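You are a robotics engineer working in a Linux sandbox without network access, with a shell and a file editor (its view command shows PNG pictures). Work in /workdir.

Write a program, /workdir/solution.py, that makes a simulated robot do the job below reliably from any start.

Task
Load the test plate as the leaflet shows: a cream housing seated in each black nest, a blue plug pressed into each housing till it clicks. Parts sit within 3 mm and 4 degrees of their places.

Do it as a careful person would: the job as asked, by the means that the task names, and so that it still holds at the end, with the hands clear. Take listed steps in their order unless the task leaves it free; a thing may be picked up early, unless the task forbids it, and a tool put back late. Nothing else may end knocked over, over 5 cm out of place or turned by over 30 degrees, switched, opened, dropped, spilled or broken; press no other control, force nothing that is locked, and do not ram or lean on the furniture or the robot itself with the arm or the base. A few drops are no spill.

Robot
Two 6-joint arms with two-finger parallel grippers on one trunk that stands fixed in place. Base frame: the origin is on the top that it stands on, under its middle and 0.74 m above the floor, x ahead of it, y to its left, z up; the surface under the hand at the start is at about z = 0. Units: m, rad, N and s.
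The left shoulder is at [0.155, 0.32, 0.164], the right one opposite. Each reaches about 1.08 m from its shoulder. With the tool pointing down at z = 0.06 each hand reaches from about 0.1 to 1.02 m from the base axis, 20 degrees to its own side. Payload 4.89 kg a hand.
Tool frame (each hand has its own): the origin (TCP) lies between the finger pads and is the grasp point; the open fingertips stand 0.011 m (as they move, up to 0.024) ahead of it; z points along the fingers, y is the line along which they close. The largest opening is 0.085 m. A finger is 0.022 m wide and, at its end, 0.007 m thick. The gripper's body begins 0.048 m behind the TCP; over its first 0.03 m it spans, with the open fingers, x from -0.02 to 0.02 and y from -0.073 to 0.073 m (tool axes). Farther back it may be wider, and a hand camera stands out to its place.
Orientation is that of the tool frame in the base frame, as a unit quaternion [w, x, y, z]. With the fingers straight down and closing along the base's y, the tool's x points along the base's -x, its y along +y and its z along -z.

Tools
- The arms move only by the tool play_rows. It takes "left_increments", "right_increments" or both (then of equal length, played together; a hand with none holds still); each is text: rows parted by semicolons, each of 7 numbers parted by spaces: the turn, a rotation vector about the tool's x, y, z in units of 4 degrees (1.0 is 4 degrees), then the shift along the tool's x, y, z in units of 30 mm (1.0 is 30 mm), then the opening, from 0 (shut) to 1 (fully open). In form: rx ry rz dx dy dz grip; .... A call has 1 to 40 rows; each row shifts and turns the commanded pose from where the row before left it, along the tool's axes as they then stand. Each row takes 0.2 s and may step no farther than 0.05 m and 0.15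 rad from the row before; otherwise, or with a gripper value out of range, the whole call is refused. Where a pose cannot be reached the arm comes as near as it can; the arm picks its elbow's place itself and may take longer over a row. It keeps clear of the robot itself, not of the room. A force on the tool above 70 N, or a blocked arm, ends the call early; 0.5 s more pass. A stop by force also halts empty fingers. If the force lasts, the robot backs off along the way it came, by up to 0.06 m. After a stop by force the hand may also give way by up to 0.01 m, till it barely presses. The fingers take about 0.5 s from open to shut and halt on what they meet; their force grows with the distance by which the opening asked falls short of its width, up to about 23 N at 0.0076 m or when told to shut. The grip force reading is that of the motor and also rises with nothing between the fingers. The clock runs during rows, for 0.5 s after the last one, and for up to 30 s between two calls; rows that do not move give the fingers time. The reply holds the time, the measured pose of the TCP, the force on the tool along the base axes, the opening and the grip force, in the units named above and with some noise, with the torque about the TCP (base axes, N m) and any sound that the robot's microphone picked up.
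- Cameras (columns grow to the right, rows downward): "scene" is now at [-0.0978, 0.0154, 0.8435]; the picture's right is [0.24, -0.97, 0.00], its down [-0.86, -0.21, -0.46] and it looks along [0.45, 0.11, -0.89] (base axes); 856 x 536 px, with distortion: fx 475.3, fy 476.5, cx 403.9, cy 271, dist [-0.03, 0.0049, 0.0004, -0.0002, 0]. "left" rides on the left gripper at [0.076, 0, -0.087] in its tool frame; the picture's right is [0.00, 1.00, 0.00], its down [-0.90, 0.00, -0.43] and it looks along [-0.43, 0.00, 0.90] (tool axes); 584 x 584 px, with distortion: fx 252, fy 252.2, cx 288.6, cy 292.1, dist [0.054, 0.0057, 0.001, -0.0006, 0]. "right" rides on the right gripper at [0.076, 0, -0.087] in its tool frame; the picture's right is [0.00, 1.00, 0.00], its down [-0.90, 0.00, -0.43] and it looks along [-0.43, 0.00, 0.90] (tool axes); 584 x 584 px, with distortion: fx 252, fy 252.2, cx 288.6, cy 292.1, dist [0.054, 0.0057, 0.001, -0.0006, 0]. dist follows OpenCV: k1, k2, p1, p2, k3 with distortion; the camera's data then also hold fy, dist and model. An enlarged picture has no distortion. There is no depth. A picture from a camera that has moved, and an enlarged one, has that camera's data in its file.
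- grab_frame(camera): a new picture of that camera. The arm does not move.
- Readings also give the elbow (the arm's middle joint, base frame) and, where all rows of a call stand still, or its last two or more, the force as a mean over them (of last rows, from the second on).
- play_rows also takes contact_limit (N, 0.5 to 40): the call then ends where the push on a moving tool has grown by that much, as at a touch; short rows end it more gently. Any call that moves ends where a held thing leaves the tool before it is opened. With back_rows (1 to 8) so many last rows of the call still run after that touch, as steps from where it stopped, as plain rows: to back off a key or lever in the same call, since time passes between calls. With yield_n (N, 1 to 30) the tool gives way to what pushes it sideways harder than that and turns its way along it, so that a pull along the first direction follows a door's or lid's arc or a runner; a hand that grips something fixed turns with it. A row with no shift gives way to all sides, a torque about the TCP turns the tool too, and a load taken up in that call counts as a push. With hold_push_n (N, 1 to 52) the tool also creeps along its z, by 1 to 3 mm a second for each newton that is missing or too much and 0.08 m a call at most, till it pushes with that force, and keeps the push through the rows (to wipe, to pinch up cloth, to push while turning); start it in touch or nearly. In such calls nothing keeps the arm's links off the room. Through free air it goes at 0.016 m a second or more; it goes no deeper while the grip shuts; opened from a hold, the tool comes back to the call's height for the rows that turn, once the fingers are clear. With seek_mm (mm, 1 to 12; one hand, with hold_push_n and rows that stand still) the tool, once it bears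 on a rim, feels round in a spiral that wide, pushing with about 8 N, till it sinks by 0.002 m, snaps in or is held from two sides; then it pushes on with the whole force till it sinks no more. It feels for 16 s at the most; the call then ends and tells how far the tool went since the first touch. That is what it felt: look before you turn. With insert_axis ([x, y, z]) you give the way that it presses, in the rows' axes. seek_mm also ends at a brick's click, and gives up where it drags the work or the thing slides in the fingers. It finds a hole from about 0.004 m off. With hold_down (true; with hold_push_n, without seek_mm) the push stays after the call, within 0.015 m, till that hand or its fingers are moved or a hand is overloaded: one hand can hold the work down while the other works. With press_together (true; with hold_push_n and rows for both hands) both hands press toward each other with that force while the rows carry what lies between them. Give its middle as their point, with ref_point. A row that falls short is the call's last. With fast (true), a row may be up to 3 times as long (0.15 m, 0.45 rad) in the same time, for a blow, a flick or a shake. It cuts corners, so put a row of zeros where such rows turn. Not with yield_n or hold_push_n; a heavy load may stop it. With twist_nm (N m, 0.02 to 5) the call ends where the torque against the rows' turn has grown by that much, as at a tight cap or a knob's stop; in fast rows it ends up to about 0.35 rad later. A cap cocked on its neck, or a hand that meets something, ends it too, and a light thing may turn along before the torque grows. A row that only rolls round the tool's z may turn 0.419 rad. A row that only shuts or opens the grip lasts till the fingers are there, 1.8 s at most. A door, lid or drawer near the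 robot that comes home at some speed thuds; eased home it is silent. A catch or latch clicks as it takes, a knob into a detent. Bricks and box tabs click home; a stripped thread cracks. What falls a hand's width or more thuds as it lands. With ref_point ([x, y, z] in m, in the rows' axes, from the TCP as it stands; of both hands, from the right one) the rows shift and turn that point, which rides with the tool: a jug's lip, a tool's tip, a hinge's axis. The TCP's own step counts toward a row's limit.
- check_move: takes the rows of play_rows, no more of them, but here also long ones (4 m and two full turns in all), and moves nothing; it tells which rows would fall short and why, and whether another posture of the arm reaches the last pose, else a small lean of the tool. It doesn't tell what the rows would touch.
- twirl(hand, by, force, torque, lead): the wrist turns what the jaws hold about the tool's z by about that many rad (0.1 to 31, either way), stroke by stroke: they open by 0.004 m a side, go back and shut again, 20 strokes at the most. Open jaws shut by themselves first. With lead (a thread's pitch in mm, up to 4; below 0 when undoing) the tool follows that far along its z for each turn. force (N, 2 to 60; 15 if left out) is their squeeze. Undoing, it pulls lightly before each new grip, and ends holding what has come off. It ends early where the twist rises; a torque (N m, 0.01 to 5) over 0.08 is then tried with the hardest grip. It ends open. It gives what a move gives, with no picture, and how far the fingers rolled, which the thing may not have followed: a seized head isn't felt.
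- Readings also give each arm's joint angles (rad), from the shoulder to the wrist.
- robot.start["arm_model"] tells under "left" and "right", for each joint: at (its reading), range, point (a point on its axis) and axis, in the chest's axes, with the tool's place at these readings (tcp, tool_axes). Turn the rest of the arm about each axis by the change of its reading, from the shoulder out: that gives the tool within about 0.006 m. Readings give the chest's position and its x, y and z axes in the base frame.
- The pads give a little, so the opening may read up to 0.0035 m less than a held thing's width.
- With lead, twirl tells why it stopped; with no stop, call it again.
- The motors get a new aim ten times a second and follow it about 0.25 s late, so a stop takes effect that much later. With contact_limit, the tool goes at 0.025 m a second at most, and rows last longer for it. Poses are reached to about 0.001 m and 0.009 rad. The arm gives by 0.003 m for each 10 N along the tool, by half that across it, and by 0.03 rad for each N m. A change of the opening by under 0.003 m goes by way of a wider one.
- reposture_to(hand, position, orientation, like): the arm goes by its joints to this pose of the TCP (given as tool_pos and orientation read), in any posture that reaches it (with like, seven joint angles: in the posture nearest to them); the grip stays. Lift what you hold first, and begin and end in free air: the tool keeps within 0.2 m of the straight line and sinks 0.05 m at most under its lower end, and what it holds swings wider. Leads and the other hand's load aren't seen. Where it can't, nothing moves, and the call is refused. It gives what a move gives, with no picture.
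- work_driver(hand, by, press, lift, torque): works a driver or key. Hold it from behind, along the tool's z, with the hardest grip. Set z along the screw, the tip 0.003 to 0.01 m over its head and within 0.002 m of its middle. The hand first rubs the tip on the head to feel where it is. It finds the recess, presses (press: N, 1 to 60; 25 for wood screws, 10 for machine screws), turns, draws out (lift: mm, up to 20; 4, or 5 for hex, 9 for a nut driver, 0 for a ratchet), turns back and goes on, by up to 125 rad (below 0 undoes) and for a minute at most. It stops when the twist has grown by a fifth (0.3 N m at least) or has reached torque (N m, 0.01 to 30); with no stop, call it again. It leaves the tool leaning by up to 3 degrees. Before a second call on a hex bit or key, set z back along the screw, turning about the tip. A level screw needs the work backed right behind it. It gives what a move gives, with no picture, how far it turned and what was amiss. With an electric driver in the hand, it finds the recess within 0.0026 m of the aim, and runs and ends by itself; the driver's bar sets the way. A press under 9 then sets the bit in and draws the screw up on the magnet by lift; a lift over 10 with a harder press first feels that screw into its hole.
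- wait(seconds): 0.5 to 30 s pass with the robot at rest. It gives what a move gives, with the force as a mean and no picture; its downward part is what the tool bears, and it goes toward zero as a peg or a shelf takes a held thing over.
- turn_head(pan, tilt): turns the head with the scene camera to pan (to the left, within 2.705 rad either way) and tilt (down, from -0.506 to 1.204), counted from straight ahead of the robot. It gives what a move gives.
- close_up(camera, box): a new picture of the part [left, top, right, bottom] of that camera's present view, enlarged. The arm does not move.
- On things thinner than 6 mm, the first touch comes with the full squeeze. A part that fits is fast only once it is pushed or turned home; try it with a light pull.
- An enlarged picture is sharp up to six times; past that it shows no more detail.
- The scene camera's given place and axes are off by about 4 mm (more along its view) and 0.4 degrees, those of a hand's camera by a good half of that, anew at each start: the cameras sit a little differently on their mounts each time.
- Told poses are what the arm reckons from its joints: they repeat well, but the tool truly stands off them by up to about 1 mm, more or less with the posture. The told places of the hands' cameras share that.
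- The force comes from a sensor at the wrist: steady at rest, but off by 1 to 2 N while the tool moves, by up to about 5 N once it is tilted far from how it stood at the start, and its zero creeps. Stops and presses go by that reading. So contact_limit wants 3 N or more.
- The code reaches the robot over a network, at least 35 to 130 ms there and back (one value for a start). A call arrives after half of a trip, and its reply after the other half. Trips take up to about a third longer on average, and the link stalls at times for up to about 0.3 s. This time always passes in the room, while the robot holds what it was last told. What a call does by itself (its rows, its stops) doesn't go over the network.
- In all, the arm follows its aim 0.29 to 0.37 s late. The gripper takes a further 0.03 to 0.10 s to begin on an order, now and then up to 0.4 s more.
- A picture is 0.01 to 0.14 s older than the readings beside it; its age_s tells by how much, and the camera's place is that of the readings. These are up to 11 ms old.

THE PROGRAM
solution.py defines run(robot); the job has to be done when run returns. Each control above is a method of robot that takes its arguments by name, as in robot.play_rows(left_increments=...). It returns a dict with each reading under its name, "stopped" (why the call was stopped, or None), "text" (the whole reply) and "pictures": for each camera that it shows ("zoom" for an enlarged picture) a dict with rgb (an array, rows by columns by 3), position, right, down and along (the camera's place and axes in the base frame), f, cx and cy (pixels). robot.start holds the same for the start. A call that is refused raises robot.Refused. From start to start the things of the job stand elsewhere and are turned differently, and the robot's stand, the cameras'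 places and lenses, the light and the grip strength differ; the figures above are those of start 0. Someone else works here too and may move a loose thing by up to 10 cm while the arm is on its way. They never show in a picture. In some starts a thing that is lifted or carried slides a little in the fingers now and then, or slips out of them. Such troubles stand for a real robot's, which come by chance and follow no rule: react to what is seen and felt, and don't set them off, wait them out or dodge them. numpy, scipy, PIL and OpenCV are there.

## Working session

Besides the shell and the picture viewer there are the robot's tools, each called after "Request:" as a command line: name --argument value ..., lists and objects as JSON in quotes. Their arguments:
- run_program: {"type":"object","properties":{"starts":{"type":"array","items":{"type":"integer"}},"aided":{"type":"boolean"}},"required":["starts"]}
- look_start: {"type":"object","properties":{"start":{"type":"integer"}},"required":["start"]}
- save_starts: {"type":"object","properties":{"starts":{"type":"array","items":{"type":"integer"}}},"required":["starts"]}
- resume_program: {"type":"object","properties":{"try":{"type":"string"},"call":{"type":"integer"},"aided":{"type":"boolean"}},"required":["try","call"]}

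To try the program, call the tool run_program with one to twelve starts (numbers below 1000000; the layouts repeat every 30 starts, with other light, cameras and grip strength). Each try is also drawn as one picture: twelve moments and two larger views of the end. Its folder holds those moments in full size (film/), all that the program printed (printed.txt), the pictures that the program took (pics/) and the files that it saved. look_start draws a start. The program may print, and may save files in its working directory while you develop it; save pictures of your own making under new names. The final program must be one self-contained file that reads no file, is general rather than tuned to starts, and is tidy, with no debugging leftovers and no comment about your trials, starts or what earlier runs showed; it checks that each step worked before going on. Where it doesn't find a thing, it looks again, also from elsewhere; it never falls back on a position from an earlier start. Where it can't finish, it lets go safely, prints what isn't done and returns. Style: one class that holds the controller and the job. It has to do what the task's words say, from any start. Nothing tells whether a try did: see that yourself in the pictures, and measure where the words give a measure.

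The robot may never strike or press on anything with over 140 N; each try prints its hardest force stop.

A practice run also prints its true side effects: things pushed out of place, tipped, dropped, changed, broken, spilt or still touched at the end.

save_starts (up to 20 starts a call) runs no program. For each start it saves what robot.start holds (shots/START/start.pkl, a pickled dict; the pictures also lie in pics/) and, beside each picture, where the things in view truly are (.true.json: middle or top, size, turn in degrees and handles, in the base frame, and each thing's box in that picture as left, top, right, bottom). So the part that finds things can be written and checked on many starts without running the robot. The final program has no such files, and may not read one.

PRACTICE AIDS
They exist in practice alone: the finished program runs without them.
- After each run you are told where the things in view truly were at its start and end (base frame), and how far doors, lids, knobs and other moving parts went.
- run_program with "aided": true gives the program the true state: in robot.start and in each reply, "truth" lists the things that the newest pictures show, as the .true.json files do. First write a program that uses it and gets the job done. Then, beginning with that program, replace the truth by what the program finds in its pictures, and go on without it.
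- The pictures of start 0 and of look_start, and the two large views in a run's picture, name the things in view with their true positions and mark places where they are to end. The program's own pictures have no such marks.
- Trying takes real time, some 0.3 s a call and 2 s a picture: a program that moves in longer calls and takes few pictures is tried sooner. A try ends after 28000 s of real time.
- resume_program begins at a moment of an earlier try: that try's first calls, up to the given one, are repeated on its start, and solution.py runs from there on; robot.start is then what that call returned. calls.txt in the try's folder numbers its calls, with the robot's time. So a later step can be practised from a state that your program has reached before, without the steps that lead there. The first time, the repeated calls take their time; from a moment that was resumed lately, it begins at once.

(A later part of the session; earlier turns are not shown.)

Request:
run_program --starts '[66,70,72,73,74,76,77,80,81,83,88,89]' --aided true

```text
start 66: the program ran to its end; ended at 419 s after 155 calls; force stops 0; side effects: none; picture: runs/031_start66/film.png
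truly, at the start (base frame, m): valve housing middle [0.221, 0.727, 0.06], turned -89.0 degrees; valve housing middle [0.167, 0.558, 0.051], turned -36.0 degrees; valve housing middle [0.415, 0.729, 0.06], turned -89.0 degrees; test plug middle [0.145, 0.258, 0.013], turned 59.0 degrees; test plug middle [0.489, 0.234, 0.013], turned -124.0 degrees; test plug middle [0.441, 0.335, 0.015], turned -125.0 degrees; retaining cap middle [0.388, 0.027, 0.012], turned 90.0 degrees; diaphragm middle [0.388, -0.04, 0.012], turned 90.0 degrees; plunger middle [0.388, -0.12, 0.018], turned 90.0 degrees; leaflet middle [0.612, -0.285, 0.133], turned -90.0 degrees; retaining cap middle [0.318, 0.027, 0.012], turned 90.0 degrees; diaphragm middle [0.318, -0.04, 0.012], turned 90.0 degrees; pocket tray middle [0.318, 0.727, 0.011], turned -89.0 degrees; diaphragm tray middle [0.318, -0.005, 0.005], turned -90.0 degrees; plunger middle [0.318, -0.12, 0.018], turned 90.0 degrees; plunger holder middle [0.318, -0.12, 0.007], turned -90.0 degrees
truly, at the end (base frame, m): valve housing middle [0.334, 0.415, 0.083], turned -180.0 degrees; valve housing middle [0.333, 0.525, 0.083], turned -179.0 degrees; valve housing middle [0.334, 0.304, 0.083], turned 180.0 degrees; test plug middle [0.339, 0.304, 0.116], turned 35.0 degrees; test plug middle [0.339, 0.415, 0.116], turned -33.0 degrees; test plug middle [0.338, 0.525, 0.116], turned -103.0 degrees

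start 70: the program ran to its end; ended at 402 s after 153 calls; force stops 0; side effects: none; picture: runs/031_start70/film.png
truly, at the start (base frame, m): valve housing middle [0.189, 0.332, 0.057], turned -139.0 degrees; valve housing middle [0.355, 0.419, 0.06], turned -89.0 degrees; valve housing middle [0.452, 0.421, 0.06], turned -89.0 degrees; test plug middle [0.077, 0.056, 0.013], turned -12.0 degrees; test plug middle [0.125, -0.117, 0.013], turned 8.0 degrees; test plug middle [0.332, -0.132, 0.017], turned -154.0 degrees; leaflet middle [0.599, 0.07, 0.133], turned -82.0 degrees; pocket tray middle [0.355, 0.418, 0.011], turned -89.0 degrees; plug tray middle [0.349, -0.105, 0.006], turned -86.0 degrees
truly, at the end (base frame, m): valve housing middle [0.335, 0.225, 0.083], turned 180.0 degrees; valve housing middle [0.336, 0.115, 0.083], turned -180.0 degrees; valve housing middle [0.335, 0.005, 0.083], turned -180.0 degrees; test plug middle [0.34, 0.225, 0.116], turned -58.0 degrees; test plug middle [0.341, 0.115, 0.116], turned 32.0 degrees; test plug middle [0.34, 0.005, 0.116], turned -166.0 degrees
setback: the plug isn't held as it should be

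start 72: the program ran to its end; ended at 335 s after 139 calls; force stops 0; side effects: none; picture: runs/031_start72/film.png
truly, at the start (base frame, m): valve housing middle [0.181, 0.176, 0.052], turned 158.0 degrees; valve housing middle [0.342, 0.44, 0.06], turned -92.0 degrees; valve housing middle [0.439, 0.437, 0.06], turned -92.0 degrees; test plug middle [0.479, -0.002, 0.013], turned 91.0 degrees; test plug middle [0.191, -0.103, 0.013], turned -1.0 degrees; test plug middle [0.208, 0.068, 0.013], turned 99.0 degrees; leaflet middle [0.622, 0.143, 0.133], turned -88.0 degrees; pocket tray middle [0.342, 0.438, 0.011], turned -92.0 degrees; plug tray middle [0.328, -0.085, 0.006], turned -90.0 degrees; retaining cap middle [0.388, -0.223, 0.012], turned 90.0 degrees
truly, at the end (base frame, m): valve housing middle [0.334, 0.274, 0.083], turned 180.0 degrees; valve housing middle [0.335, 0.164, 0.083], turned -180.0 degrees; valve housing middle [0.335, 0.053, 0.083], turned 180.0 degrees; test plug middle [0.34, 0.053, 0.116], turned 70.0 degrees; test plug middle [0.339, 0.274, 0.116], turned 26.0 degrees; test plug middle [0.34, 0.164, 0.116], turned 78.0 degrees

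start 73: the program ran to its end; ended at 41 s after 16 calls; force stops 0; side effects: none; picture: runs/031_start73/film.png
truly, at the start (base frame, m): valve housing middle [0.128, 0.275, 0.051], turned 18.0 degrees; valve housing middle [0.389, 0.366, 0.06], turned -103.0 degrees; valve housing middle [0.482, 0.341, 0.06], turned -102.0 degrees; test plug middle [0.163, -0.122, 0.013], turned -19.0 degrees; test plug middle [0.489, -0.088, 0.013], turned -98.0 degrees; test plug middle [0.148, -0.195, 0.013], turned -109.0 degrees; leaflet middle [0.623, 0.113, 0.133], turned -90.0 degrees; retaining cap middle [0.388, -0.323, 0.012], turned 90.0 degrees; diaphragm middle [0.388, -0.39, 0.012], turned 90.0 degrees; leaflet middle [0.612, -0.635, 0.133], turned -90.0 degrees; plunger middle [0.388, -0.47, 0.018], turned 90.0 degrees; retaining cap middle [0.318, -0.323, 0.012], turned 90.0 degrees; pocket tray middle [0.383, 0.36, 0.011], turned -103.0 degrees; plug tray middle [0.328, -0.185, 0.006], turned -90.0 degrees; diaphragm tray middle [0.318, -0.355, 0.005], turned -90.0 degrees; diaphragm middle [0.318, -0.39, 0.012], turned 90.0 degrees
truly, at the end (base frame, m): valve housing middle [0.128, 0.275, 0.051], turned 18.0 degrees; valve housing middle [0.389, 0.366, 0.06], turned -103.0 degrees; valve housing middle [0.482, 0.341, 0.06], turned -102.0 degrees; test plug middle [0.163, -0.122, 0.013], turned -19.0 degrees; test plug middle [0.489, -0.088, 0.013], turned -98.0 degrees; test plug middle [0.148, -0.195, 0.013], turned -109.0 degrees
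can't go on: no free way for the right arm
not done: no housing in nest 1
not done: no housing in nest 2
not done: no housing in nest 3
not done: no plug in nest 1
not done: no plug in nest 2
not done: no plug in nest 3

start 74: the program ran to its end; ended at 466 s after 176 calls; force stops 0; side effects: none; picture: runs/031_start74/film.png
truly, at the start (base frame, m): valve housing middle [0.188, 0.65, 0.06], turned -97.0 degrees; valve housing middle [0.408, 0.432, 0.052], turned 91.0 degrees; test plug middle [0.417, 0.32, 0.013], turned -74.0 degrees; test plug middle [0.079, 0.198, 0.013], turned -147.0 degrees; test plug middle [0.447, 0.053, 0.013], turned -21.0 degrees; retaining cap middle [0.338, -0.023, 0.012], turned 90.0 degrees; leaflet middle [0.561, 0.477, 0.133], turned -86.0 degrees; retaining cap middle [0.268, -0.023, 0.012], turned 90.0 degrees; plug tray middle [0.278, 0.115, 0.006], turned -90.0 degrees; diaphragm middle [0.338, -0.09, 0.012], turned 90.0 degrees; diaphragm tray middle [0.268, -0.055, 0.005], turned -90.0 degrees; diaphragm middle [0.268, -0.09, 0.012], turned 90.0 degrees; retaining cap middle [0.198, -0.023, 0.012], turned 90.0 degrees; pocket tray middle [0.188, 0.648, 0.011], turned -97.0 degrees; plunger middle [0.338, -0.17, 0.018], turned 90.0 degrees; diaphragm middle [0.198, -0.09, 0.012], turned 90.0 degrees
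truly, at the end (base frame, m): valve housing middle [0.286, 0.255, 0.083], turned 180.0 degrees; valve housing middle [0.285, 0.475, 0.083], turned -180.0 degrees; valve housing middle [0.284, 0.365, 0.083], turned 180.0 degrees; test plug middle [0.289, 0.365, 0.116], turned -57.0 degrees; test plug middle [0.29, 0.475, 0.116], turned -79.0 degrees; test plug middle [0.291, 0.255, 0.116], turned -43.0 degrees
setback: the housing has slipped out

start 76: the program ran to its end; ended at 506 s after 211 calls; force stops 0; side effects: none; picture: runs/031_start76/film.png
truly, at the start (base frame, m): valve housing middle [0.193, 0.29, 0.052], turned -168.0 degrees; valve housing middle [0.348, 0.467, 0.06], turned -86.0 degrees; valve housing middle [0.445, 0.474, 0.06], turned -86.0 degrees; test plug middle [0.371, -0.108, 0.017], turned -174.0 degrees; test plug middle [0.123, 0.041, 0.013], turned 37.0 degrees; test plug middle [0.471, 0.213, 0.013], turned 130.0 degrees; leaflet middle [0.63, 0.194, 0.133], turned -90.0 degrees; diaphragm middle [0.388, -0.29, 0.012], turned 90.0 degrees; retaining cap middle [0.388, -0.223, 0.012], turned 90.0 degrees; plunger middle [0.388, -0.37, 0.018], turned 90.0 degrees; diaphragm middle [0.318, -0.29, 0.012], turned 90.0 degrees; leaflet middle [0.612, -0.535, 0.133], turned -90.0 degrees; retaining cap middle [0.318, -0.223, 0.012], turned 90.0 degrees; plunger middle [0.318, -0.37, 0.018], turned 90.0 degrees; diaphragm tray middle [0.318, -0.255, 0.005], turned -90.0 degrees; plunger holder middle [0.318, -0.37, 0.007], turned -90.0 degrees
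truly, at the end (base frame, m): valve housing middle [0.333, 0.276, 0.083], turned -180.0 degrees; valve housing middle [0.334, 0.166, 0.083], turned -180.0 degrees; valve housing middle [0.334, 0.055, 0.083], turned -180.0 degrees; test plug middle [0.339, 0.055, 0.116], turned -150.0 degrees; test plug middle [0.339, 0.166, 0.116], turned 57.0 degrees; test plug middle [0.338, 0.276, 0.116], turned 61.0 degrees
setback: the plug has slipped out
setback: the plug hasn't stayed in its place

start 77: the program ran to its end; ended at 433 s after 159 calls; force stops 0; side effects: none; picture: runs/031_start77/film.png
truly, at the start (base frame, m): valve housing middle [0.168, 0.633, 0.057], turned 179.0 degrees; valve housing middle [0.348, 0.714, 0.06], turned -85.0 degrees; valve housing middle [0.444, 0.722, 0.06], turned -85.0 degrees; test plug middle [0.454, 0.393, 0.013], turned -10.0 degrees; test plug middle [0.099, 0.246, 0.013], turned -69.0 degrees; test plug middle [0.212, 0.419, 0.013], turned 19.0 degrees; retaining cap middle [0.388, 0.027, 0.012], turned 90.0 degrees; retaining cap middle [0.318, 0.027, 0.012], turned 90.0 degrees; diaphragm middle [0.388, -0.04, 0.012], turned 90.0 degrees; diaphragm middle [0.318, -0.04, 0.012], turned 90.0 degrees; diaphragm tray middle [0.318, -0.005, 0.005], turned -90.0 degrees; retaining cap middle [0.248, 0.027, 0.012], turned 90.0 degrees; plunger middle [0.388, -0.12, 0.018], turned 90.0 degrees; plunger middle [0.318, -0.12, 0.018], turned 90.0 degrees; diaphragm middle [0.248, -0.04, 0.012], turned 90.0 degrees; plug tray middle [0.328, 0.165, 0.006], turned -90.0 degrees
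truly, at the end (base frame, m): valve housing middle [0.336, 0.526, 0.083], turned -180.0 degrees; valve housing middle [0.335, 0.305, 0.083], turned -180.0 degrees; valve housing middle [0.335, 0.415, 0.083], turned 180.0 degrees; test plug middle [0.341, 0.526, 0.116], turned -31.0 degrees; test plug middle [0.34, 0.305, 0.116], turned -92.0 degrees; test plug middle [0.34, 0.415, 0.116], turned 79.0 degrees

start 80: the program ran to its end; ended at 379 s after 153 calls; force stops 0; side effects: none; picture: runs/031_start80/film.png
truly, at the start (base frame, m): valve housing middle [0.158, 0.228, 0.051], turned -11.0 degrees; valve housing middle [0.48, 0.173, 0.052], turned 82.0 degrees; valve housing middle [0.404, 0.379, 0.06], turned -90.0 degrees; test plug middle [0.245, -0.157, 0.013], turned -49.0 degrees; test plug middle [0.463, -0.118, 0.015], turned -54.0 degrees; test plug middle [0.385, -0.175, 0.017], turned -157.0 degrees; pocket tray middle [0.307, 0.378, 0.011], turned -90.0 degrees; leaflet middle [0.632, 0.1, 0.133], turned -90.0 degrees; plug tray middle [0.393, -0.17, 0.006], turned -90.0 degrees
truly, at the end (base frame, m): valve housing middle [0.335, -0.045, 0.083], turned 180.0 degrees; valve housing middle [0.335, 0.176, 0.083], turned 180.0 degrees; valve housing middle [0.335, 0.065, 0.083], turned 180.0 degrees; test plug middle [0.34, -0.045, 0.116], turned -28.0 degrees; test plug middle [0.34, 0.176, 0.116], turned 35.0 degrees; test plug middle [0.34, 0.065, 0.116], turned -134.0 degrees
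setback: the plug isn't held as it should be

start 81: the program ran to its end; ended at 195 s after 66 calls; force stops 0; side effects: none; picture: runs/031_start81/film.png
truly, at the start (base frame, m): valve housing middle [0.477, 0.207, 0.052], turned 76.0 degrees; valve housing middle [0.332, 0.401, 0.06], turned -88.0 degrees; valve housing middle [0.429, 0.404, 0.06], turned -88.0 degrees; test plug middle [0.102, 0.015, 0.013], turned 156.0 degrees; test plug middle [0.231, -0.188, 0.017], turned 101.0 degrees; test plug middle [0.481, -0.015, 0.013], turned -42.0 degrees; leaflet middle [0.633, 0.143, 0.133], turned -90.0 degrees; retaining cap middle [0.388, -0.273, 0.012], turned 90.0 degrees; plug tray middle [0.296, -0.16, 0.006], turned -87.0 degrees; pocket tray middle [0.332, 0.399, 0.011], turned -88.0 degrees
truly, at the end (base frame, m): valve housing middle [0.334, 0.225, 0.083], turned 180.0 degrees; valve housing middle [0.336, 0.391, 0.068], turned -88.0 degrees; valve housing middle [0.429, 0.404, 0.06], turned -88.0 degrees; test plug middle [0.102, 0.015, 0.013], turned 156.0 degrees; test plug middle [0.481, -0.015, 0.013], turned -42.0 degrees; pocket tray middle [0.332, 0.399, 0.011], turned -88.0 degrees; leaflet middle [0.633, 0.143, 0.133], turned -90.0 degrees
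setback: the housing has slipped out
setback: the housing has slipped out
setback: no free way for the right arm
setback: no free way for the right arm
setback: no free way for the right arm
setback: no free way for the right arm
setback: no free way for the right arm
setback: no free way for the right arm
setback: no free way for the right arm
setback: no free way for the right arm
setback: no free way for the right arm
setback: no free way for the right arm
setback: no free way for the right arm
setback: no free way for the right arm
setback: no free way for the right arm
setback: no free way for the right arm
setback: no free way for the right arm
setback: no free way for the right arm
setback: no free way for the right arm
setback: no free way for the right arm
setback: no free way for the right arm
setback: no free way for the right arm
setback: no free way for the right arm
setback: no free way for the right arm
setback: no free way for the right arm
setback: no free way for the right arm
setback: no free way for the right arm
setback: no free way for the right arm
setback: no free way for the right arm
can't go on: no free way for the right arm
not done: no housing in nest 2
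not done: no housing in nest 3
not done: no plug in nest 1
not done: no plug in nest 2
not done: no plug in nest 3

start 83: the program ran to its end; ended at 42 s after 16 calls; force stops 0; side effects: none; picture: runs/031_start83/film.png
truly, at the start (base frame, m): valve housing middle [0.13, 0.186, 0.052], turned 93.0 degrees; valve housing middle [0.29, 0.425, 0.06], turned -94.0 degrees; valve housing middle [0.387, 0.418, 0.06], turned -94.0 degrees; test plug middle [0.074, -0.05, 0.013], turned 37.0 degrees; test plug middle [0.482, -0.174, 0.013], turned 154.0 degrees; test plug middle [0.446, 0.042, 0.013], turned -53.0 degrees; leaflet middle [0.612, -0.585, 0.133], turned -90.0 degrees; retaining cap middle [0.388, -0.273, 0.012], turned 90.0 degrees; diaphragm middle [0.388, -0.34, 0.012], turned 90.0 degrees; plunger middle [0.388, -0.42, 0.018], turned 90.0 degrees; leaflet middle [0.623, 0.086, 0.133], turned -93.0 degrees; pocket tray middle [0.29, 0.423, 0.011], turned -94.0 degrees; retaining cap middle [0.318, -0.273, 0.012], turned 90.0 degrees; diaphragm middle [0.318, -0.34, 0.012], turned 90.0 degrees; diaphragm tray middle [0.318, -0.305, 0.005], turned -90.0 degrees; plunger middle [0.318, -0.42, 0.018], turned 90.0 degrees
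truly, at the end (base frame, m): valve housing middle [0.13, 0.186, 0.052], turned 93.0 degrees; valve housing middle [0.29, 0.425, 0.06], turned -94.0 degrees; valve housing middle [0.387, 0.418, 0.06], turned -94.0 degrees; test plug middle [0.074, -0.05, 0.013], turned 37.0 degrees; test plug middle [0.482, -0.174, 0.013], turned 154.0 degrees; test plug middle [0.446, 0.042, 0.013], turned -53.0 degrees
can't go on: no free way for the right arm
not done: no housing in nest 1
not done: no housing in nest 2
not done: no housing in nest 3
not done: no plug in nest 1
not done: no plug in nest 2
not done: no plug in nest 3

start 88: the program ran to its end; ended at 418 s after 179 calls; force stops 0; side effects: none; picture: runs/031_start88/film.png
truly, at the start (base frame, m): valve housing middle [0.071, 0.723, 0.057], turned 170.0 degrees; valve housing middle [0.254, 0.796, 0.06], turned -92.0 degrees; valve housing middle [0.351, 0.793, 0.06], turned -92.0 degrees; test plug middle [0.198, 0.445, 0.013], turned 154.0 degrees; test plug middle [0.449, 0.38, 0.013], turned -67.0 degrees; test plug middle [0.476, 0.518, 0.013], turned -166.0 degrees; plunger middle [0.388, -0.02, 0.018], turned 90.0 degrees; diaphragm middle [0.388, 0.06, 0.012], turned 90.0 degrees; plunger middle [0.318, -0.02, 0.018], turned 90.0 degrees; diaphragm middle [0.318, 0.06, 0.012], turned 90.0 degrees; retaining cap middle [0.388, 0.127, 0.012], turned 90.0 degrees; plunger holder middle [0.318, -0.02, 0.007], turned -90.0 degrees; retaining cap middle [0.318, 0.127, 0.012], turned 90.0 degrees; diaphragm tray middle [0.318, 0.095, 0.005], turned -90.0 degrees; plunger middle [0.248, -0.02, 0.018], turned 90.0 degrees; diaphragm middle [0.248, 0.06, 0.012], turned 90.0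 degrees
truly, at the end (base frame, m): valve housing middle [0.336, 0.626, 0.083], turned 180.0 degrees; valve housing middle [0.335, 0.516, 0.083], turned -180.0 degrees; valve housing middle [0.335, 0.406, 0.083], turned 180.0 degrees; test plug middle [0.34, 0.516, 0.116], turned 146.0 degrees; test plug middle [0.34, 0.406, 0.116], turned -44.0 degrees; test plug middle [0.341, 0.626, 0.116], turned -121.0 degrees
setback: the plug isn't held as it should be

start 89: the program ran to its end; ended at 415 s after 159 calls; force stops 0; side effects: none; picture: runs/031_start89/film.png
truly, at the start (base frame, m): valve housing middle [0.141, 0.809, 0.057], turned -125.0 degrees; valve housing middle [0.327, 0.815, 0.06], turned -95.0 degrees; valve housing middle [0.423, 0.807, 0.06], turned -95.0 degrees; test plug middle [0.147, 0.518, 0.013], turned -99.0 degrees; test plug middle [0.527, 0.357, 0.013], turned -44.0 degrees; test plug middle [0.44, 0.489, 0.015], turned -68.0 degrees; diaphragm middle [0.388, 0.06, 0.012], turned 90.0 degrees; plunger middle [0.388, -0.02, 0.018], turned 90.0 degrees; retaining cap middle [0.388, 0.127, 0.012], turned 90.0 degrees; diaphragm middle [0.318, 0.06, 0.012], turned 90.0 degrees; plunger middle [0.318, -0.02, 0.018], turned 90.0 degrees; retaining cap middle [0.318, 0.127, 0.012], turned 90.0 degrees; diaphragm tray middle [0.318, 0.095, 0.005], turned -90.0 degrees; plunger holder middle [0.318, -0.02, 0.007], turned -90.0 degrees; diaphragm middle [0.248, 0.06, 0.012], turned 90.0 degrees; plunger middle [0.248, -0.02, 0.018], turned 90.0 degrees
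truly, at the end (base frame, m): valve housing middle [0.335, 0.623, 0.083], turned 180.0 degrees; valve housing middle [0.335, 0.515, 0.083], turned 180.0 degrees; valve housing middle [0.335, 0.406, 0.083], turned -180.0 degrees; test plug middle [0.34, 0.623, 0.116], turned -168.0 degrees; test plug middle [0.34, 0.515, 0.116], turned 46.0 degrees; test plug middle [0.34, 0.406, 0.116], turned -69.0 degrees
```

```bash
cd /workdir; ls dev; ls runs | tail -15; wc -l dev/p*.py dev/tap.py; cat dev/n.sh; cat dev/mk.sh
```

```text
E24.npy
a.log
a.png
aa.py
b.log
b.png
bench.py
blk.py
c1.py
core.py
e1.py
e10.py
e11.py
e12.py
e13.py
e2.py
e3.py
e4.py
e5.py
e6.py
e7.py
e8.py
e9.py
ed1.py
final.py
fit_g.png
fit_h.png
fit_p.png
g1.py
g2.py
g3.py
g4.py
g5.py
g6.py
h.log
hb.py
hb2.py
lay.py
lib0.py
m0.png
m1.png
m2.png
m3.png
m4.png
mk.sh
mont.py
n.sh
old
old_geom.py
p1_geom.py
p1_pose.py
p2_shape.py
p3_arm.py
p4_see.py
p5_fit.py
p6_kind.py
p7_plan.py
p8_base.py
p9_job.py
pb.py
q.py
q2.py
rect.py
rp.py
sheet.py
t1.py
t10.py
t11.py
t12.py
t13.py
t14.py
t15.py
t2.py
t3.py
t6.py
t7.py
t8.py
t9.py
tap.py
v1.py
v2.py
v3.py
v4.py
vt.py
x.py
030_start67
030_start68
030_start69
031_start66
031_start70
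031_start72
031_start73
031_start74
031_start76
031_start77
031_start80
031_start81
031_start83
031_start88
031_start89
   283 dev/p1_geom.py
    91 dev/p1_pose.py
   122 dev/p2_shape.py
   239 dev/p3_arm.py
   109 dev/p4_see.py
   293 dev/p5_fit.py
   105 dev/p6_kind.py
   137 dev/p7_plan.py
    48 dev/p8_base.py
   685 dev/p9_job.py
    34 dev/pb.py
   166 dev/tap.py
  2312 total
# n.sh run from to : notes between call numbers
awk -v a=${2:-0} -v b=${3:-9999} '{n=substr($1,2)+0; if(n>=a&&n<=b) print}' /workdir/runs/$1/notes.txt | sed 's/the commanded pose is now the measured one//; s/np.float64//g; s/, /,/g; s/\[.contact_limit.\]//' | cut -c1-${4:-190}
cd /workdir/dev
cat p1_pose.py p2_shape.py p3_arm.py p4_see.py p5_fit.py p6_kind.py p7_plan.py > core.py
cat core.py p9_job.py > final.py
cat final.py tap.py > ../solution.py
```

```bash
cd /workdir; cat dev/p1_pose.py dev/p2_shape.py dev/p3_arm.py
```

```text
"""Loads the test plate: a housing into each nest, then a plug into each housing."""
import itertools
from types import SimpleNamespace as Record

import cv2
import numpy as np
from scipy import ndimage
from scipy.optimize import linear_sum_assignment
from scipy.sparse import csr_matrix
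from scipy.sparse.csgraph import dijkstra
from scipy.spatial import ConvexHull
from scipy.spatial.distance import cdist
from scipy.spatial.transform import Rotation

MM = 0.001
DEGREE = np.pi / 180
AHEAD, LEFT, UP = np.eye(3)


# ---------------------------------------------------------------- poses

def length(v):
    return np.linalg.norm(v, axis=-1)


def unit(v):
    return np.asarray(v, float) / np.maximum(length(v), 1e-12)[..., None]


def count_near(spot, others, distance):
    return sum(length((spot - other)[:2]) < distance for other in others)


def wrap(angle):
    return (angle + np.pi) % (2 * np.pi) - np.pi


def pose(rotation, position):
    T = np.tile(np.eye(4), np.shape(position)[:-1] + (1, 1))
    T[..., :3, :3], T[..., :3, 3] = rotation, position
    return T


def shift(x=0.0, y=0.0, z=0.0):
    return pose(np.eye(3), (x, y, z))


def turn(x=0.0, y=0.0, z=0.0):
    return pose(cv2.Rodrigues(np.array([x, y, z], float))[0], (0, 0, 0))


def inverse(T):
    return np.linalg.inv(T)


def place(T, points):
    return np.asarray(points, float) @ T[:3, :3].T + T[:3, 3]


def rotation_of(T):
    return Rotation.from_matrix(T[..., :3, :3]).as_rotvec()


def heading(T):
    return np.arctan2(T[1, 0], T[0, 0])


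def angle_between(a, b):
    return np.arccos(np.clip((a * b).sum(-1), -1, 1))


def apart(A, B):
    """Distance and angle between two poses."""
    return length((A - B)[..., :3, 3]), length(rotation_of(inverse(A) @ B))


def spun_like(T, other):
    """The pose with T's place and z axis that is turned least from the other pose."""
    about = np.cross(other[:3, 2], T[:3, 2])
    return pose((turn(*unit(about) * angle_between(other[:3, 2], T[:3, 2])) @ other)[:3, :3], T[:3, 3])


def straight(A, B, step):
    """Poses on the straight way from A (left out) to B."""
    distance, angle = apart(A, B)
    count = int(max(distance / step, angle / (3 * step))) + 1
    about = rotation_of(inverse(A) @ B)
    return [pose((A @ turn(*about * s))[:3, :3], A[:3, 3] + s * (B - A)[:3, 3])
            for s in np.arange(1, count + 1) / count]


# ---------------------------------------------------------------- shapes (drawn in mm)

def block(x, y, z):
    return list(itertools.product(x, y, z))


def rounded(x, y, radius, heights):
    """Upright prism on a rectangle with round corners."""
    corners = [(x[1] - radius, y[1] - radius), (x[0] + radius, y[1] - radius),
               (x[0] + radius, y[0] + radius), (x[1] - radius, y[0] + radius)]
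    return [(cx + radius * np.cos(a), cy + radius * np.sin(a), z)
            for k, (cx, cy) in enumerate(corners)
            for a in (k + np.arange(4) / 3) * np.pi / 2 for z in heights]


def turned(axis, centre, *sections):
    """Round body along an axis; each section is (place on the axis, radius)."""
    return [np.insert(np.add(centre, radius * np.array([np.cos(a), np.sin(a)])), axis, along)
            for along, radius in sections for a in np.arange(24) * np.pi / 12]


def shape(solids, soft=(), circles=(), spacing=2.5):
    """Model made of convex solids, with points along every edge that a picture may show.

    Edges of soft solids show in outline only. Circles are marks on a face:
    (axis, side that faces out, centre, place on the axis, radius).
    An edge row holds point, direction, both face normals and whether it is sharp.
    """
    rows, planes, corners = [], [], []
    for number, points in enumerate([*solids, *soft]):
        points = np.array(points, float)
        hull = ConvexHull(points)
        corners.append(points[hull.vertices] * MM)
        planes.append(np.unique(hull.equations.round(5), axis=0) * (1, 1, 1, MM))
        for face, neighbours in enumerate(hull.neighbors):
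            for opposite, other in enumerate(neighbours):
                first, second = hull.equations[[face, other], :3]
                if other < face or first @ second > 0.9995:
                    continue
                a, b = points[np.delete(hull.simplices[face], opposite)]
                count = max(1, round(length(b - a) / spacing))
                sharp = number < len(solids) and first @ second < 0.75
                rows += [[*(a + (b - a) * (k + 0.5) / count) * MM, *unit(b - a), *first, *second, sharp]
                         for k in range(count)]
    for axis, side, centre, along, radius in circles:
        normal = np.eye(3)[axis] * side
        for a in np.linspace(0, 2 * np.pi, max(10, int(9 * radius / spacing)), endpoint=False):
            spoke = np.insert([np.cos(a), np.sin(a)], axis, 0)
            point = np.insert(np.array(centre, float), axis, along) + radius * spoke
            rows.append([*point * MM, *np.cross(normal, spoke), *normal, *normal, True])
    points = np.vstack(corners)
    return Record(edges=np.array(rows), planes=planes, corners=corners, points=points,
                  middle=(points.min(0) + points.max(0)) / 2, size=np.ptp(points, axis=0),
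                  boxes=np.array([(part.min(0), part.max(0)) for part in corners]))


# Housing: origin under the middle of its foot, x toward the connector, the tube at -x.
HOUSING = shape(
    solids=[
        [(x, y, z) for x, z in ((45.2, 0), (9.8, 0), (0, 4), (-11, 14), (45.2, 14)) for y in (-23.5, 23.5)],
        block((-22, 45.5), (-22.6, 22.6), (33, 66.3)),
        block((-22, 11.7), (-23.8, 23.8), (62.7, 66.5)),
        block((47, 72.5), (-12.9, 12.9), (90.8, 92.3)),
        *(block((71.2, 73.5), (side * y, side * (y + 2.3)), z)
          for side in (1, -1) for y, z in ((15.7, (11, 68.5)), (11.9, (67, 92.6)))),
        block((-57.5, -22), (-22.8, 22.8), (65, 66.8)),
        turned(0, (0, 70.3), (-73.5, 19.2), (-68.7, 19.2)),
        turned(2, (-4.9, 0), (66, 14.5), (80.6, 14.5)),
    ],
    soft=[
        block((47, 72.5), (-17, 17), (11, 67.3)),
        block((47, 72), (-12.8, 12.8), (60, 92)),
        rounded((-70.5, 46), (-25.3, 25.3), 7, (19.8, 32.8)) + rounded((-70.5, 46), (-23.5, 23.5), 5, (14.3,)),
        rounded((-22, 46), (-26, 26), 4, (32, 45.3)),
        turned(0, (0, 70.3), (-68.7, 18), (-32.4, 17.5), (-17.5, 11)),
        rounded((11.3, 45.2), (-15, 15), 4, (66, 83)) + rounded((12.8, 45.2), (-13, 13), 3, (85.5,)),
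        turned(1, (45.3, 97.1), (7.5, 7.3), (11.2, 7.3)) + block((38, 52.6), (7.5, 11.2), (85,)),
    ],
    circles=[(2, 1, (-4.9, 0), 80.6, 11.5), (0, -1, (0, 70.3), -73.5, 15.2),
             (2, 1, (69, -9.7), 94.5, 1.6), (2, 1, (69, 9.7), 94.5, 1.6)])

# Plug: origin under the middle of its spigot.
PLUG = shape(
    solids=[],
    soft=[turned(2, (0, 0), (7.5, 14.35), (8.8, 14.35), (10, 13.8)),
          turned(2, (0, 0), (0, 9.6), (2, 10.9), (7.5, 10.9)),
          turned(2, (0, 0), (10, 8.8), (25, 8.8), (26, 7.9))],
    circles=[(2, 1, (0, 0), 26, 7.9), (2, 1, (0, 0), 10, 13.8)], spacing=1.5)

# Plate: origin on the bench under the middle nest's screws, x toward the uprights.
NEST_Y = (110, 0, -110)
PLATE = shape(
    solids=[rounded((-126.5, 0), (-174, 174), 46, (0, 12)) + block((72,), (-174, 174), (0, 12))]
    + [np.add(solid, (0, y, 0)) for y in NEST_Y for solid in (
        rounded((-68.5, 54.5), (-33.6, 33.6), 3, (12, 30)),
        block((32.5, 54.5), (11, 33.6), (30, 43.3)),
        block((32.5, 54.5), (-33.6, -11), (30, 43.3)),
        block((54.8, 62), (-33.6, 33.6), (12, 133.3)))],
    circles=[mark for y in NEST_Y for mark in (
        (2, 1, (0, y - 12), 30.3, 3.1), (2, 1, (0, y + 12), 30.3, 3.1), (0, -1, (y, 101.5), 54.5, 17.3))],
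    spacing=4)
NEST_TOPS = shape([block((-68.5, 54.5), (y - 33.6, y + 33.6), (28, 30)) for y in NEST_Y], spacing=50)
PLATE_TOPS = sorted({0, *PLATE.boxes[:, 1, 2]})[:-1]


def plate_top(point):
    """The height of the plate or nest at a point in the plate's frame; zero beside it."""
    return max([box[1, 2] for box, planes in zip(PLATE.boxes, PLATE.planes)
                if (planes @ (*point[:2], box[:, 2].mean(), 1) < 0).all()], default=0)


# The pads of the open fingers, in the tool frame.
PADS = shape([[(x, side * y, z)
               for x, inner, tip in ((11.2, 44, 9.3), (7.7, 43.8, 12.5), (-7.3, 42.8, 12.5), (-10.8, 42.6, 9.3))
               for y in (inner, 49.2) for z in (tip, -25)] for side in (1, -1)], spacing=1.5)

# Leaflet: origin under the middle of its lower edge, from which it leans back along x.
BOARD = shape([[(x + thick, y, z) for x, z in ((0, 0), (150, 264)) for y in (-210, 210) for thick in (0, 2)]],
              spacing=10)
BOARD_FOOT = shape([block((0, 100), (-210, 210), (0, 1))], spacing=50)


# ---------------------------------------------------------------- arms

SIDE = {"left": -1, "right": 1}
OTHER = {"left": "right", "right": "left"}
JOINT_LOW = np.array([-2.9, -1.6, 0.25, -1.1, 0.4, -3.02])
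JOINT_HIGH = np.array([2.9, 1.9, 2.83, 4.7, 2.74, 3.02])
UPPER_ARM, FOREARM, OFFSET, WRIST, HAND = 0.425, 0.392, 0.134, 0.1, 0.242
# Limbs: base, shoulder, upper arm, elbow, forearm and the three parts of the wrist.
LIMB_RADII = np.array([0.06, 0.06, 0.05, 0.055, 0.04, 0.04, 0.04, 0.04])
LIMB_HULLS = np.array([0.075, 0.061, 0.081, 0.07, 0.06, 0.056, 0.056, 0.056])
# Where the balls of each limb's hull sit along it; the forearm's hull juts out past the wrist.
LIMB_BALLS = np.array([(limb, s) for limb, count in enumerate((0, 4, 10, 3, 10, 4, 4, 3))
                       for s in np.linspace(0, 1.06 if limb == 4 else 1, count)])
WIDEST = 0.085
DOWN = turn(y=np.pi)
CAMERA = shift(0.076, 0, -0.087) @ turn(y=-25.5 * DEGREE) @ turn(z=np.pi / 2)


def shoulder_of(hand):
    return np.array([0.06, -0.42 * SIDE[hand], 0.164])


def forward(hand, joints):
    """Tool poses and the ends of the limbs for a table of joint angles."""
    side, shoulder = SIDE[hand], shoulder_of(hand)
    q = np.atleast_2d(joints).T[..., None]
    out = AHEAD * np.cos(q[0]) + LEFT * np.sin(side * q[0])
    aside = side * np.cross(UP, out)
    upper, fore, raised = (out * np.sin(a) + UP * np.cos(a) for a in (q[1], q[1] + q[2], q[1] + q[2] - q[3]))
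    link = side * np.cross(aside, raised)
    elbow = shoulder + UPPER_ARM * upper
    cuff = elbow + FOREARM * fore + 0.007 * aside
    knee = cuff + (OFFSET - 0.007) * aside
    wrist = knee + WRIST * link
    z = aside * np.cos(q[4]) - raised * np.sin(q[4])
    x = -link * np.cos(q[5]) - np.cross(z, link) * np.sin(side * q[5])
    limbs = np.stack(np.broadcast_arrays(
        shoulder - 0.164 * UP, shoulder + 0.02 * UP,
        shoulder + 0.038 * aside, shoulder + 0.15 * aside,
        shoulder + 0.138 * aside - 0.009 * upper, shoulder + 0.138 * aside + 0.4 * upper,
        elbow + 0.027 * aside, elbow + 0.147 * aside,
        elbow + 0.007 * aside, cuff,
        cuff - 0.02 * aside, cuff + 0.12 * aside,
        knee - 0.01 * link, knee + 0.11 * link,
        wrist - 0.02 * z, wrist + 0.06 * z), 1)
    return pose(np.stack([x, np.cross(z, x), z], -1), wrist + HAND * z), limbs.reshape(-1, 8, 2, 3)


def solve(hand, tools):
    """Joint angles (elbow up) for a table of tool poses; NaN where a pose is too far or too near."""
    side = SIDE[hand]
    x, _, z, tcp = np.reshape(tools, (-1, 4, 4))[:, :3].transpose(2, 0, 1)
    wrist = tcp - HAND * z - shoulder_of(hand)
    with np.errstate(invalid="ignore", divide="ignore"):
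        swing = side * np.arctan2(wrist[:, 1], wrist[:, 0]) - np.arcsin(OFFSET / length(wrist[:, :2]))
        out = AHEAD * np.cos(swing)[:, None] + LEFT * np.sin(side * swing)[:, None]
        aside = side * np.cross(UP, out)
        link = side * unit(np.cross(z, aside))
        knee = wrist - WRIST * link
        reach, height = (knee * out).sum(1), knee[:, 2]
        bend = np.arccos((reach ** 2 + height ** 2 - UPPER_ARM ** 2 - FOREARM ** 2) / (2 * UPPER_ARM * FOREARM))
    lift = np.arctan2(reach, height) - np.arctan2(FOREARM * np.sin(bend), UPPER_ARM + FOREARM * np.cos(bend))
    pitch = np.arctan2(-link[:, 2], (link * out).sum(1))
    roll = side * np.arctan2(-(x * np.cross(z, link)).sum(1), -(x * link).sum(1))
    return np.stack([wrap(swing), lift, bend, wrap(lift + bend - pitch - 1.8) + 1.8,
                     angle_between(aside, z), roll], 1)


def hanging(hand, swing, reach, height, roll=0.0):
    """Joint angles with the tool straight down, so far out from the shoulder and so high."""
    side = SIDE[hand]
    tool = (shift(*shoulder_of(hand)[:2]) @ turn(z=side * swing)
            @ shift(reach, side * OFFSET, height) @ turn(z=roll) @ DOWN)
    return solve(hand, tool)[0]


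def fingertip(opening):
    """How far the fingertips stand ahead of the TCP; they swing forward as they close."""
    return np.sqrt(0.0575 ** 2 - (opening / 2 - 0.0057) ** 2) - 0.033


def gripper_balls(opening):
    """Balls (x, y, z, radius) that fill the gripper and its camera, in the tool frame."""
    half, tip = opening / MM / 2, fingertip(opening) / MM
    knuckle, crank = np.array([half + 24, tip - 48]), np.array([54 + 0.28 * half, -76 + 0.2 * half])
    finger = [(x, half + 3.6, tip - 3.6, 3.8) for x in (-7.5, 0, 7.5)]
    finger += [(x, half + 5.8, tip - back, 6) for x in (-5.5, 5.5) for back in (11, 20, 29)]
    finger += [(x, half + 14, tip - 38, 8) for x in (-6, 6)]
    finger += [(x, *knuckle + s * (crank - knuckle), 8.5) for x in (-6, 6) for s in np.linspace(0, 1, 4)]
    finger += [(x, half * s + 8, (tip - 37) * s - 60 * (1 - s), 7.5) for x in (-12, 12) for s in (0.5, 0.85)]
    body = [(0, y, -68, 21) for y in (-26, 0, 26)] + [(0, 0, z, 40) for z in (-108, -135, -165)]
    body += [(81, 0, -98, 22), (58, 0, -115, 18)] + [(-44, y, z, 19) for y in (-8, 8) for z in (-94, -110)]
    return np.vstack([finger, np.multiply(finger, (1, -1, 1, 1)), body]) * MM


def rod(a, b, radius):
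    """Obstacle: a round bar from a to b."""
    way = unit(np.subtract(b, a))
    across = unit(np.cross(way, (0.36, 0.48, 0.8)))
    return Record(pose=pose(np.c_[way, across, np.cross(way, across)], a), radius=radius,
                  boxes=np.array([[(0, 0, 0), (length(np.subtract(b, a)), 0, 0)]]))


def solid(boxes, where=np.eye(4), margin=0.0):
    """Obstacle: boxes (low corner, high corner) in a frame."""
    return Record(pose=where, radius=margin, boxes=np.array(boxes, float))


TRUNK = [rod((0, 0, 0), (0, 0, 0.09), 0.052), rod((-0.035, 0, 0.17), (-0.11, 0, 0.86), 0.04),
         rod((-0.11, 0, 0.8), (-0.11, 0, 0.9), 0.09), solid([[(-0.09, -0.032, 0.1), (0.068, 0.032, 0.18)]])]
ROOMY = 0.03


def room_gaps(centres, radii, obstacles):
    """Gap between each ball and the nearest obstacle, up to ROOMY."""
    flat, sizes = centres.reshape(-1, 3), np.broadcast_to(radii, centres.shape[:-1]).ravel()
    gaps = np.full(len(flat), ROOMY)
    for obstacle in obstacles:
        local = (flat - obstacle.pose[:3, 3]) @ obstacle.pose[:3, :3]
        low, high = obstacle.boxes[:, 0], obstacle.boxes[:, 1]
        outside = np.maximum(low.min(0) - local, local - high.max(0))
        near = np.flatnonzero((outside < (sizes + obstacle.radius + ROOMY)[:, None]).all(1))
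        outside = np.maximum(low - local[near, None], local[near, None] - high)
        distance = length(np.maximum(outside, 0)) + np.minimum(outside.max(2), 0)
        gaps[near] = np.minimum(gaps[near], distance.min(1) - sizes[near] - obstacle.radius)
    return gaps.reshape(centres.shape[:-1])


def limb_gaps(centres, radii, limbs, which):
    """Least gap between the balls and some limbs of the same arm, for each posture."""
    start, way = limbs[:, which, 0], limbs[:, which, 1] - limbs[:, which, 0]
    offset = centres[:, :, None] - start[:, None]
    along = np.clip(np.einsum("nbkc,nkc->nbk", offset, way) / (way * way).sum(-1)[:, None], 0, 1)
    distance = length(offset - along[..., None] * way[:, None])
    return (distance - LIMB_RADII[which] - radii[:, None]).min((1, 2))


def clearance(hand, joints, balls, obstacles):
    """Least gap to the room and to the arm itself for each posture; -1 where it can't be taken.

    The balls ride with the tool; each posture may have a table of its own.
    """
    joints = np.atleast_2d(joints)
    balls = np.broadcast_to(balls, (len(joints), *balls.shape[-2:]))
    gaps = np.full(len(joints), -1.0)
    valid = np.flatnonzero(((joints > JOINT_LOW) & (joints < JOINT_HIGH)).all(1))
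    limb, share = LIMB_BALLS[:, 0].astype(int), LIMB_BALLS[:, 1:]
    for first in range(0, len(valid), 200):
        rows = valid[first:first + 200]
        tools, limbs = forward(hand, joints[rows])
        held = balls[rows, :, :3] @ tools[:, :3, :3].transpose(0, 2, 1) + tools[:, None, :3, 3]
        radii = balls[rows[0], :, 3]
        arm = limbs[:, limb, 0] * (1 - share) + limbs[:, limb, 1] * share
        gaps[rows] = np.min([
            room_gaps(held, radii, obstacles).min(1),
            2 * room_gaps(arm, LIMB_HULLS[limb], obstacles).min(1),
            limb_gaps(held, radii, limbs, [0, 1, 2, 4]) - 0.025,
            limb_gaps(arm[:, limb > 4], LIMB_RADII[limb[limb > 4]], limbs, [0, 1, 2]) - 0.036,
            length(limbs[:, 7, 0, :2] - shoulder_of(hand)[:2]) - OFFSET - 0.01], 0)
    return gaps


def free_swings(hand, swing, obstacles):
    """How far the arm's first joint can turn each way before the low end of the upper arm meets something."""
    ends = []
    for limit in (JOINT_LOW[0], JOINT_HIGH[0]):
        swings = np.linspace(swing, limit, 300)
        gaps = room_gaps(forward(hand, np.c_[swings, np.zeros((300, 5))])[1][:, 2, 0], LIMB_HULLS[2], obstacles)
        blocked = np.flatnonzero(gaps < min(gaps[0] - 0.2 * MM, 4 * MM))
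        ends.append(swings[max(blocked[0] - 1, 0)] if len(blocked) else limit)
    return ends


def arm_rods(hand, joints, spare=0.0):
    """An arm as obstacles for the other one."""
    (tool,), (limbs,) = forward(hand, joints)
    radii = LIMB_RADII + np.where(np.arange(8) < 2, 0.02, 0.035) + spare
    return [rod(*ends, radius) for ends, radius in zip(limbs, radii)] + [
        rod(*place(tool, [(0, 0, -0.03), (0, 0, -0.13)]), 0.12 + spare)]


def sweep(start, end, step):
    """Joint angles on the straight way from start (left out) to end."""
    return np.linspace(start, end, int(np.abs(end - start).max() / step) + 2)[1:]


def cheapest_way(nodes, costs, needs, gaps_of):
    """The numbers of the postures on the cheapest free way from the first to the last, or None.

    A leg is tested only when the cheapest way uses it; needs is the gap wanted at each posture.
    """
    free = set()
    for _ in range(80):
        total, before = dijkstra(csr_matrix(costs), directed=False, indices=len(nodes) - 1, return_predecessors=True)
        if np.isinf(total[0]):
            break
        way = [0]
        while way[-1] != len(nodes) - 1:
            way.append(before[way[-1]])
        for a, b in set(zip(way, way[1:])) - free:
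            postures = sweep(nodes[a], nodes[b], 0.025)
            if (gaps_of(postures) < np.linspace(needs[a], needs[b], len(postures) + 1)[1:]).any():
                costs[a, b] = costs[b, a] = 0
            else:
                free.add((a, b))
        if free.issuperset(zip(way, way[1:])):
            return way
    return None


def route(hand, start, goal, gaps_of, height_cost, random):
    """A free way between two postures as a table of postures, or None; way points are drawn round the direct way."""
    if gaps_of(goal)[0] < -0.01:
        return None
    tools = forward(hand, [start, goal])[0]
    exits = [T for tool in tools for z in (0.015, 0.03, 0.05, 0.08, 0.11, 0.15, 0.2)
             for T in (shift(z=z) @ tool, tool @ shift(z=-z))]
    for count, scatter, wanted in ((0, 0, 0.015), (500, 0.06, 0.015), (1200, 0.08, 0.007), (1800, 0.16, 0.005)):
        share = random.uniform(-0.1, 1.1, (count, 1)) + random.normal(0, 0.2, (count, 6)) * (0, 0, 0, 0, 0, 1)
        drawn = start + np.clip(share, 0, 1) * (goal - start)
        drawn[:, 5] += random.normal(0, 3 * scatter, count)
        drawn = forward(hand, drawn)[0]
        drawn[:, :2, 3] += random.normal(0, scatter, (count, 2))
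        drawn[:, 2, 3] = tools[:, 2, 3].min() + random.random(count) ** 2 * (np.ptp(tools[:, 2, 3]) + 0.25)
        nodes = np.vstack([start, solve(hand, [*exits, *drawn] if count else []), goal])
        gaps = gaps_of(nodes)
        least = np.r_[np.repeat(gaps[[0, -1]], len(exits) // 2), [wanted] * count] if count else []
        keep = np.r_[True, gaps[1:-1] >= np.minimum(least, wanted), True]
        nodes, needs = nodes[keep], np.minimum(gaps[keep] - 2 * MM, wanted)
        spots = forward(hand, nodes)[0][:, :3, 3]
        spans = cdist(spots, spots) + 0.1 * cdist(nodes, nodes)
        costs = (spans + 0.02) * np.exp(height_cost * (spots[:, None, 2] + spots[:, 2]) / 2)
        near = spans <= np.sort(spans, axis=1)[:, :16].max(1, keepdims=True)
        way = cheapest_way(nodes, costs * (near | near.T), needs, gaps_of)
        if way:
            return nodes[way][cheapest_way(nodes[way], costs[np.ix_(way, way)], needs[way], gaps_of) or slice(None)]
    return None
```

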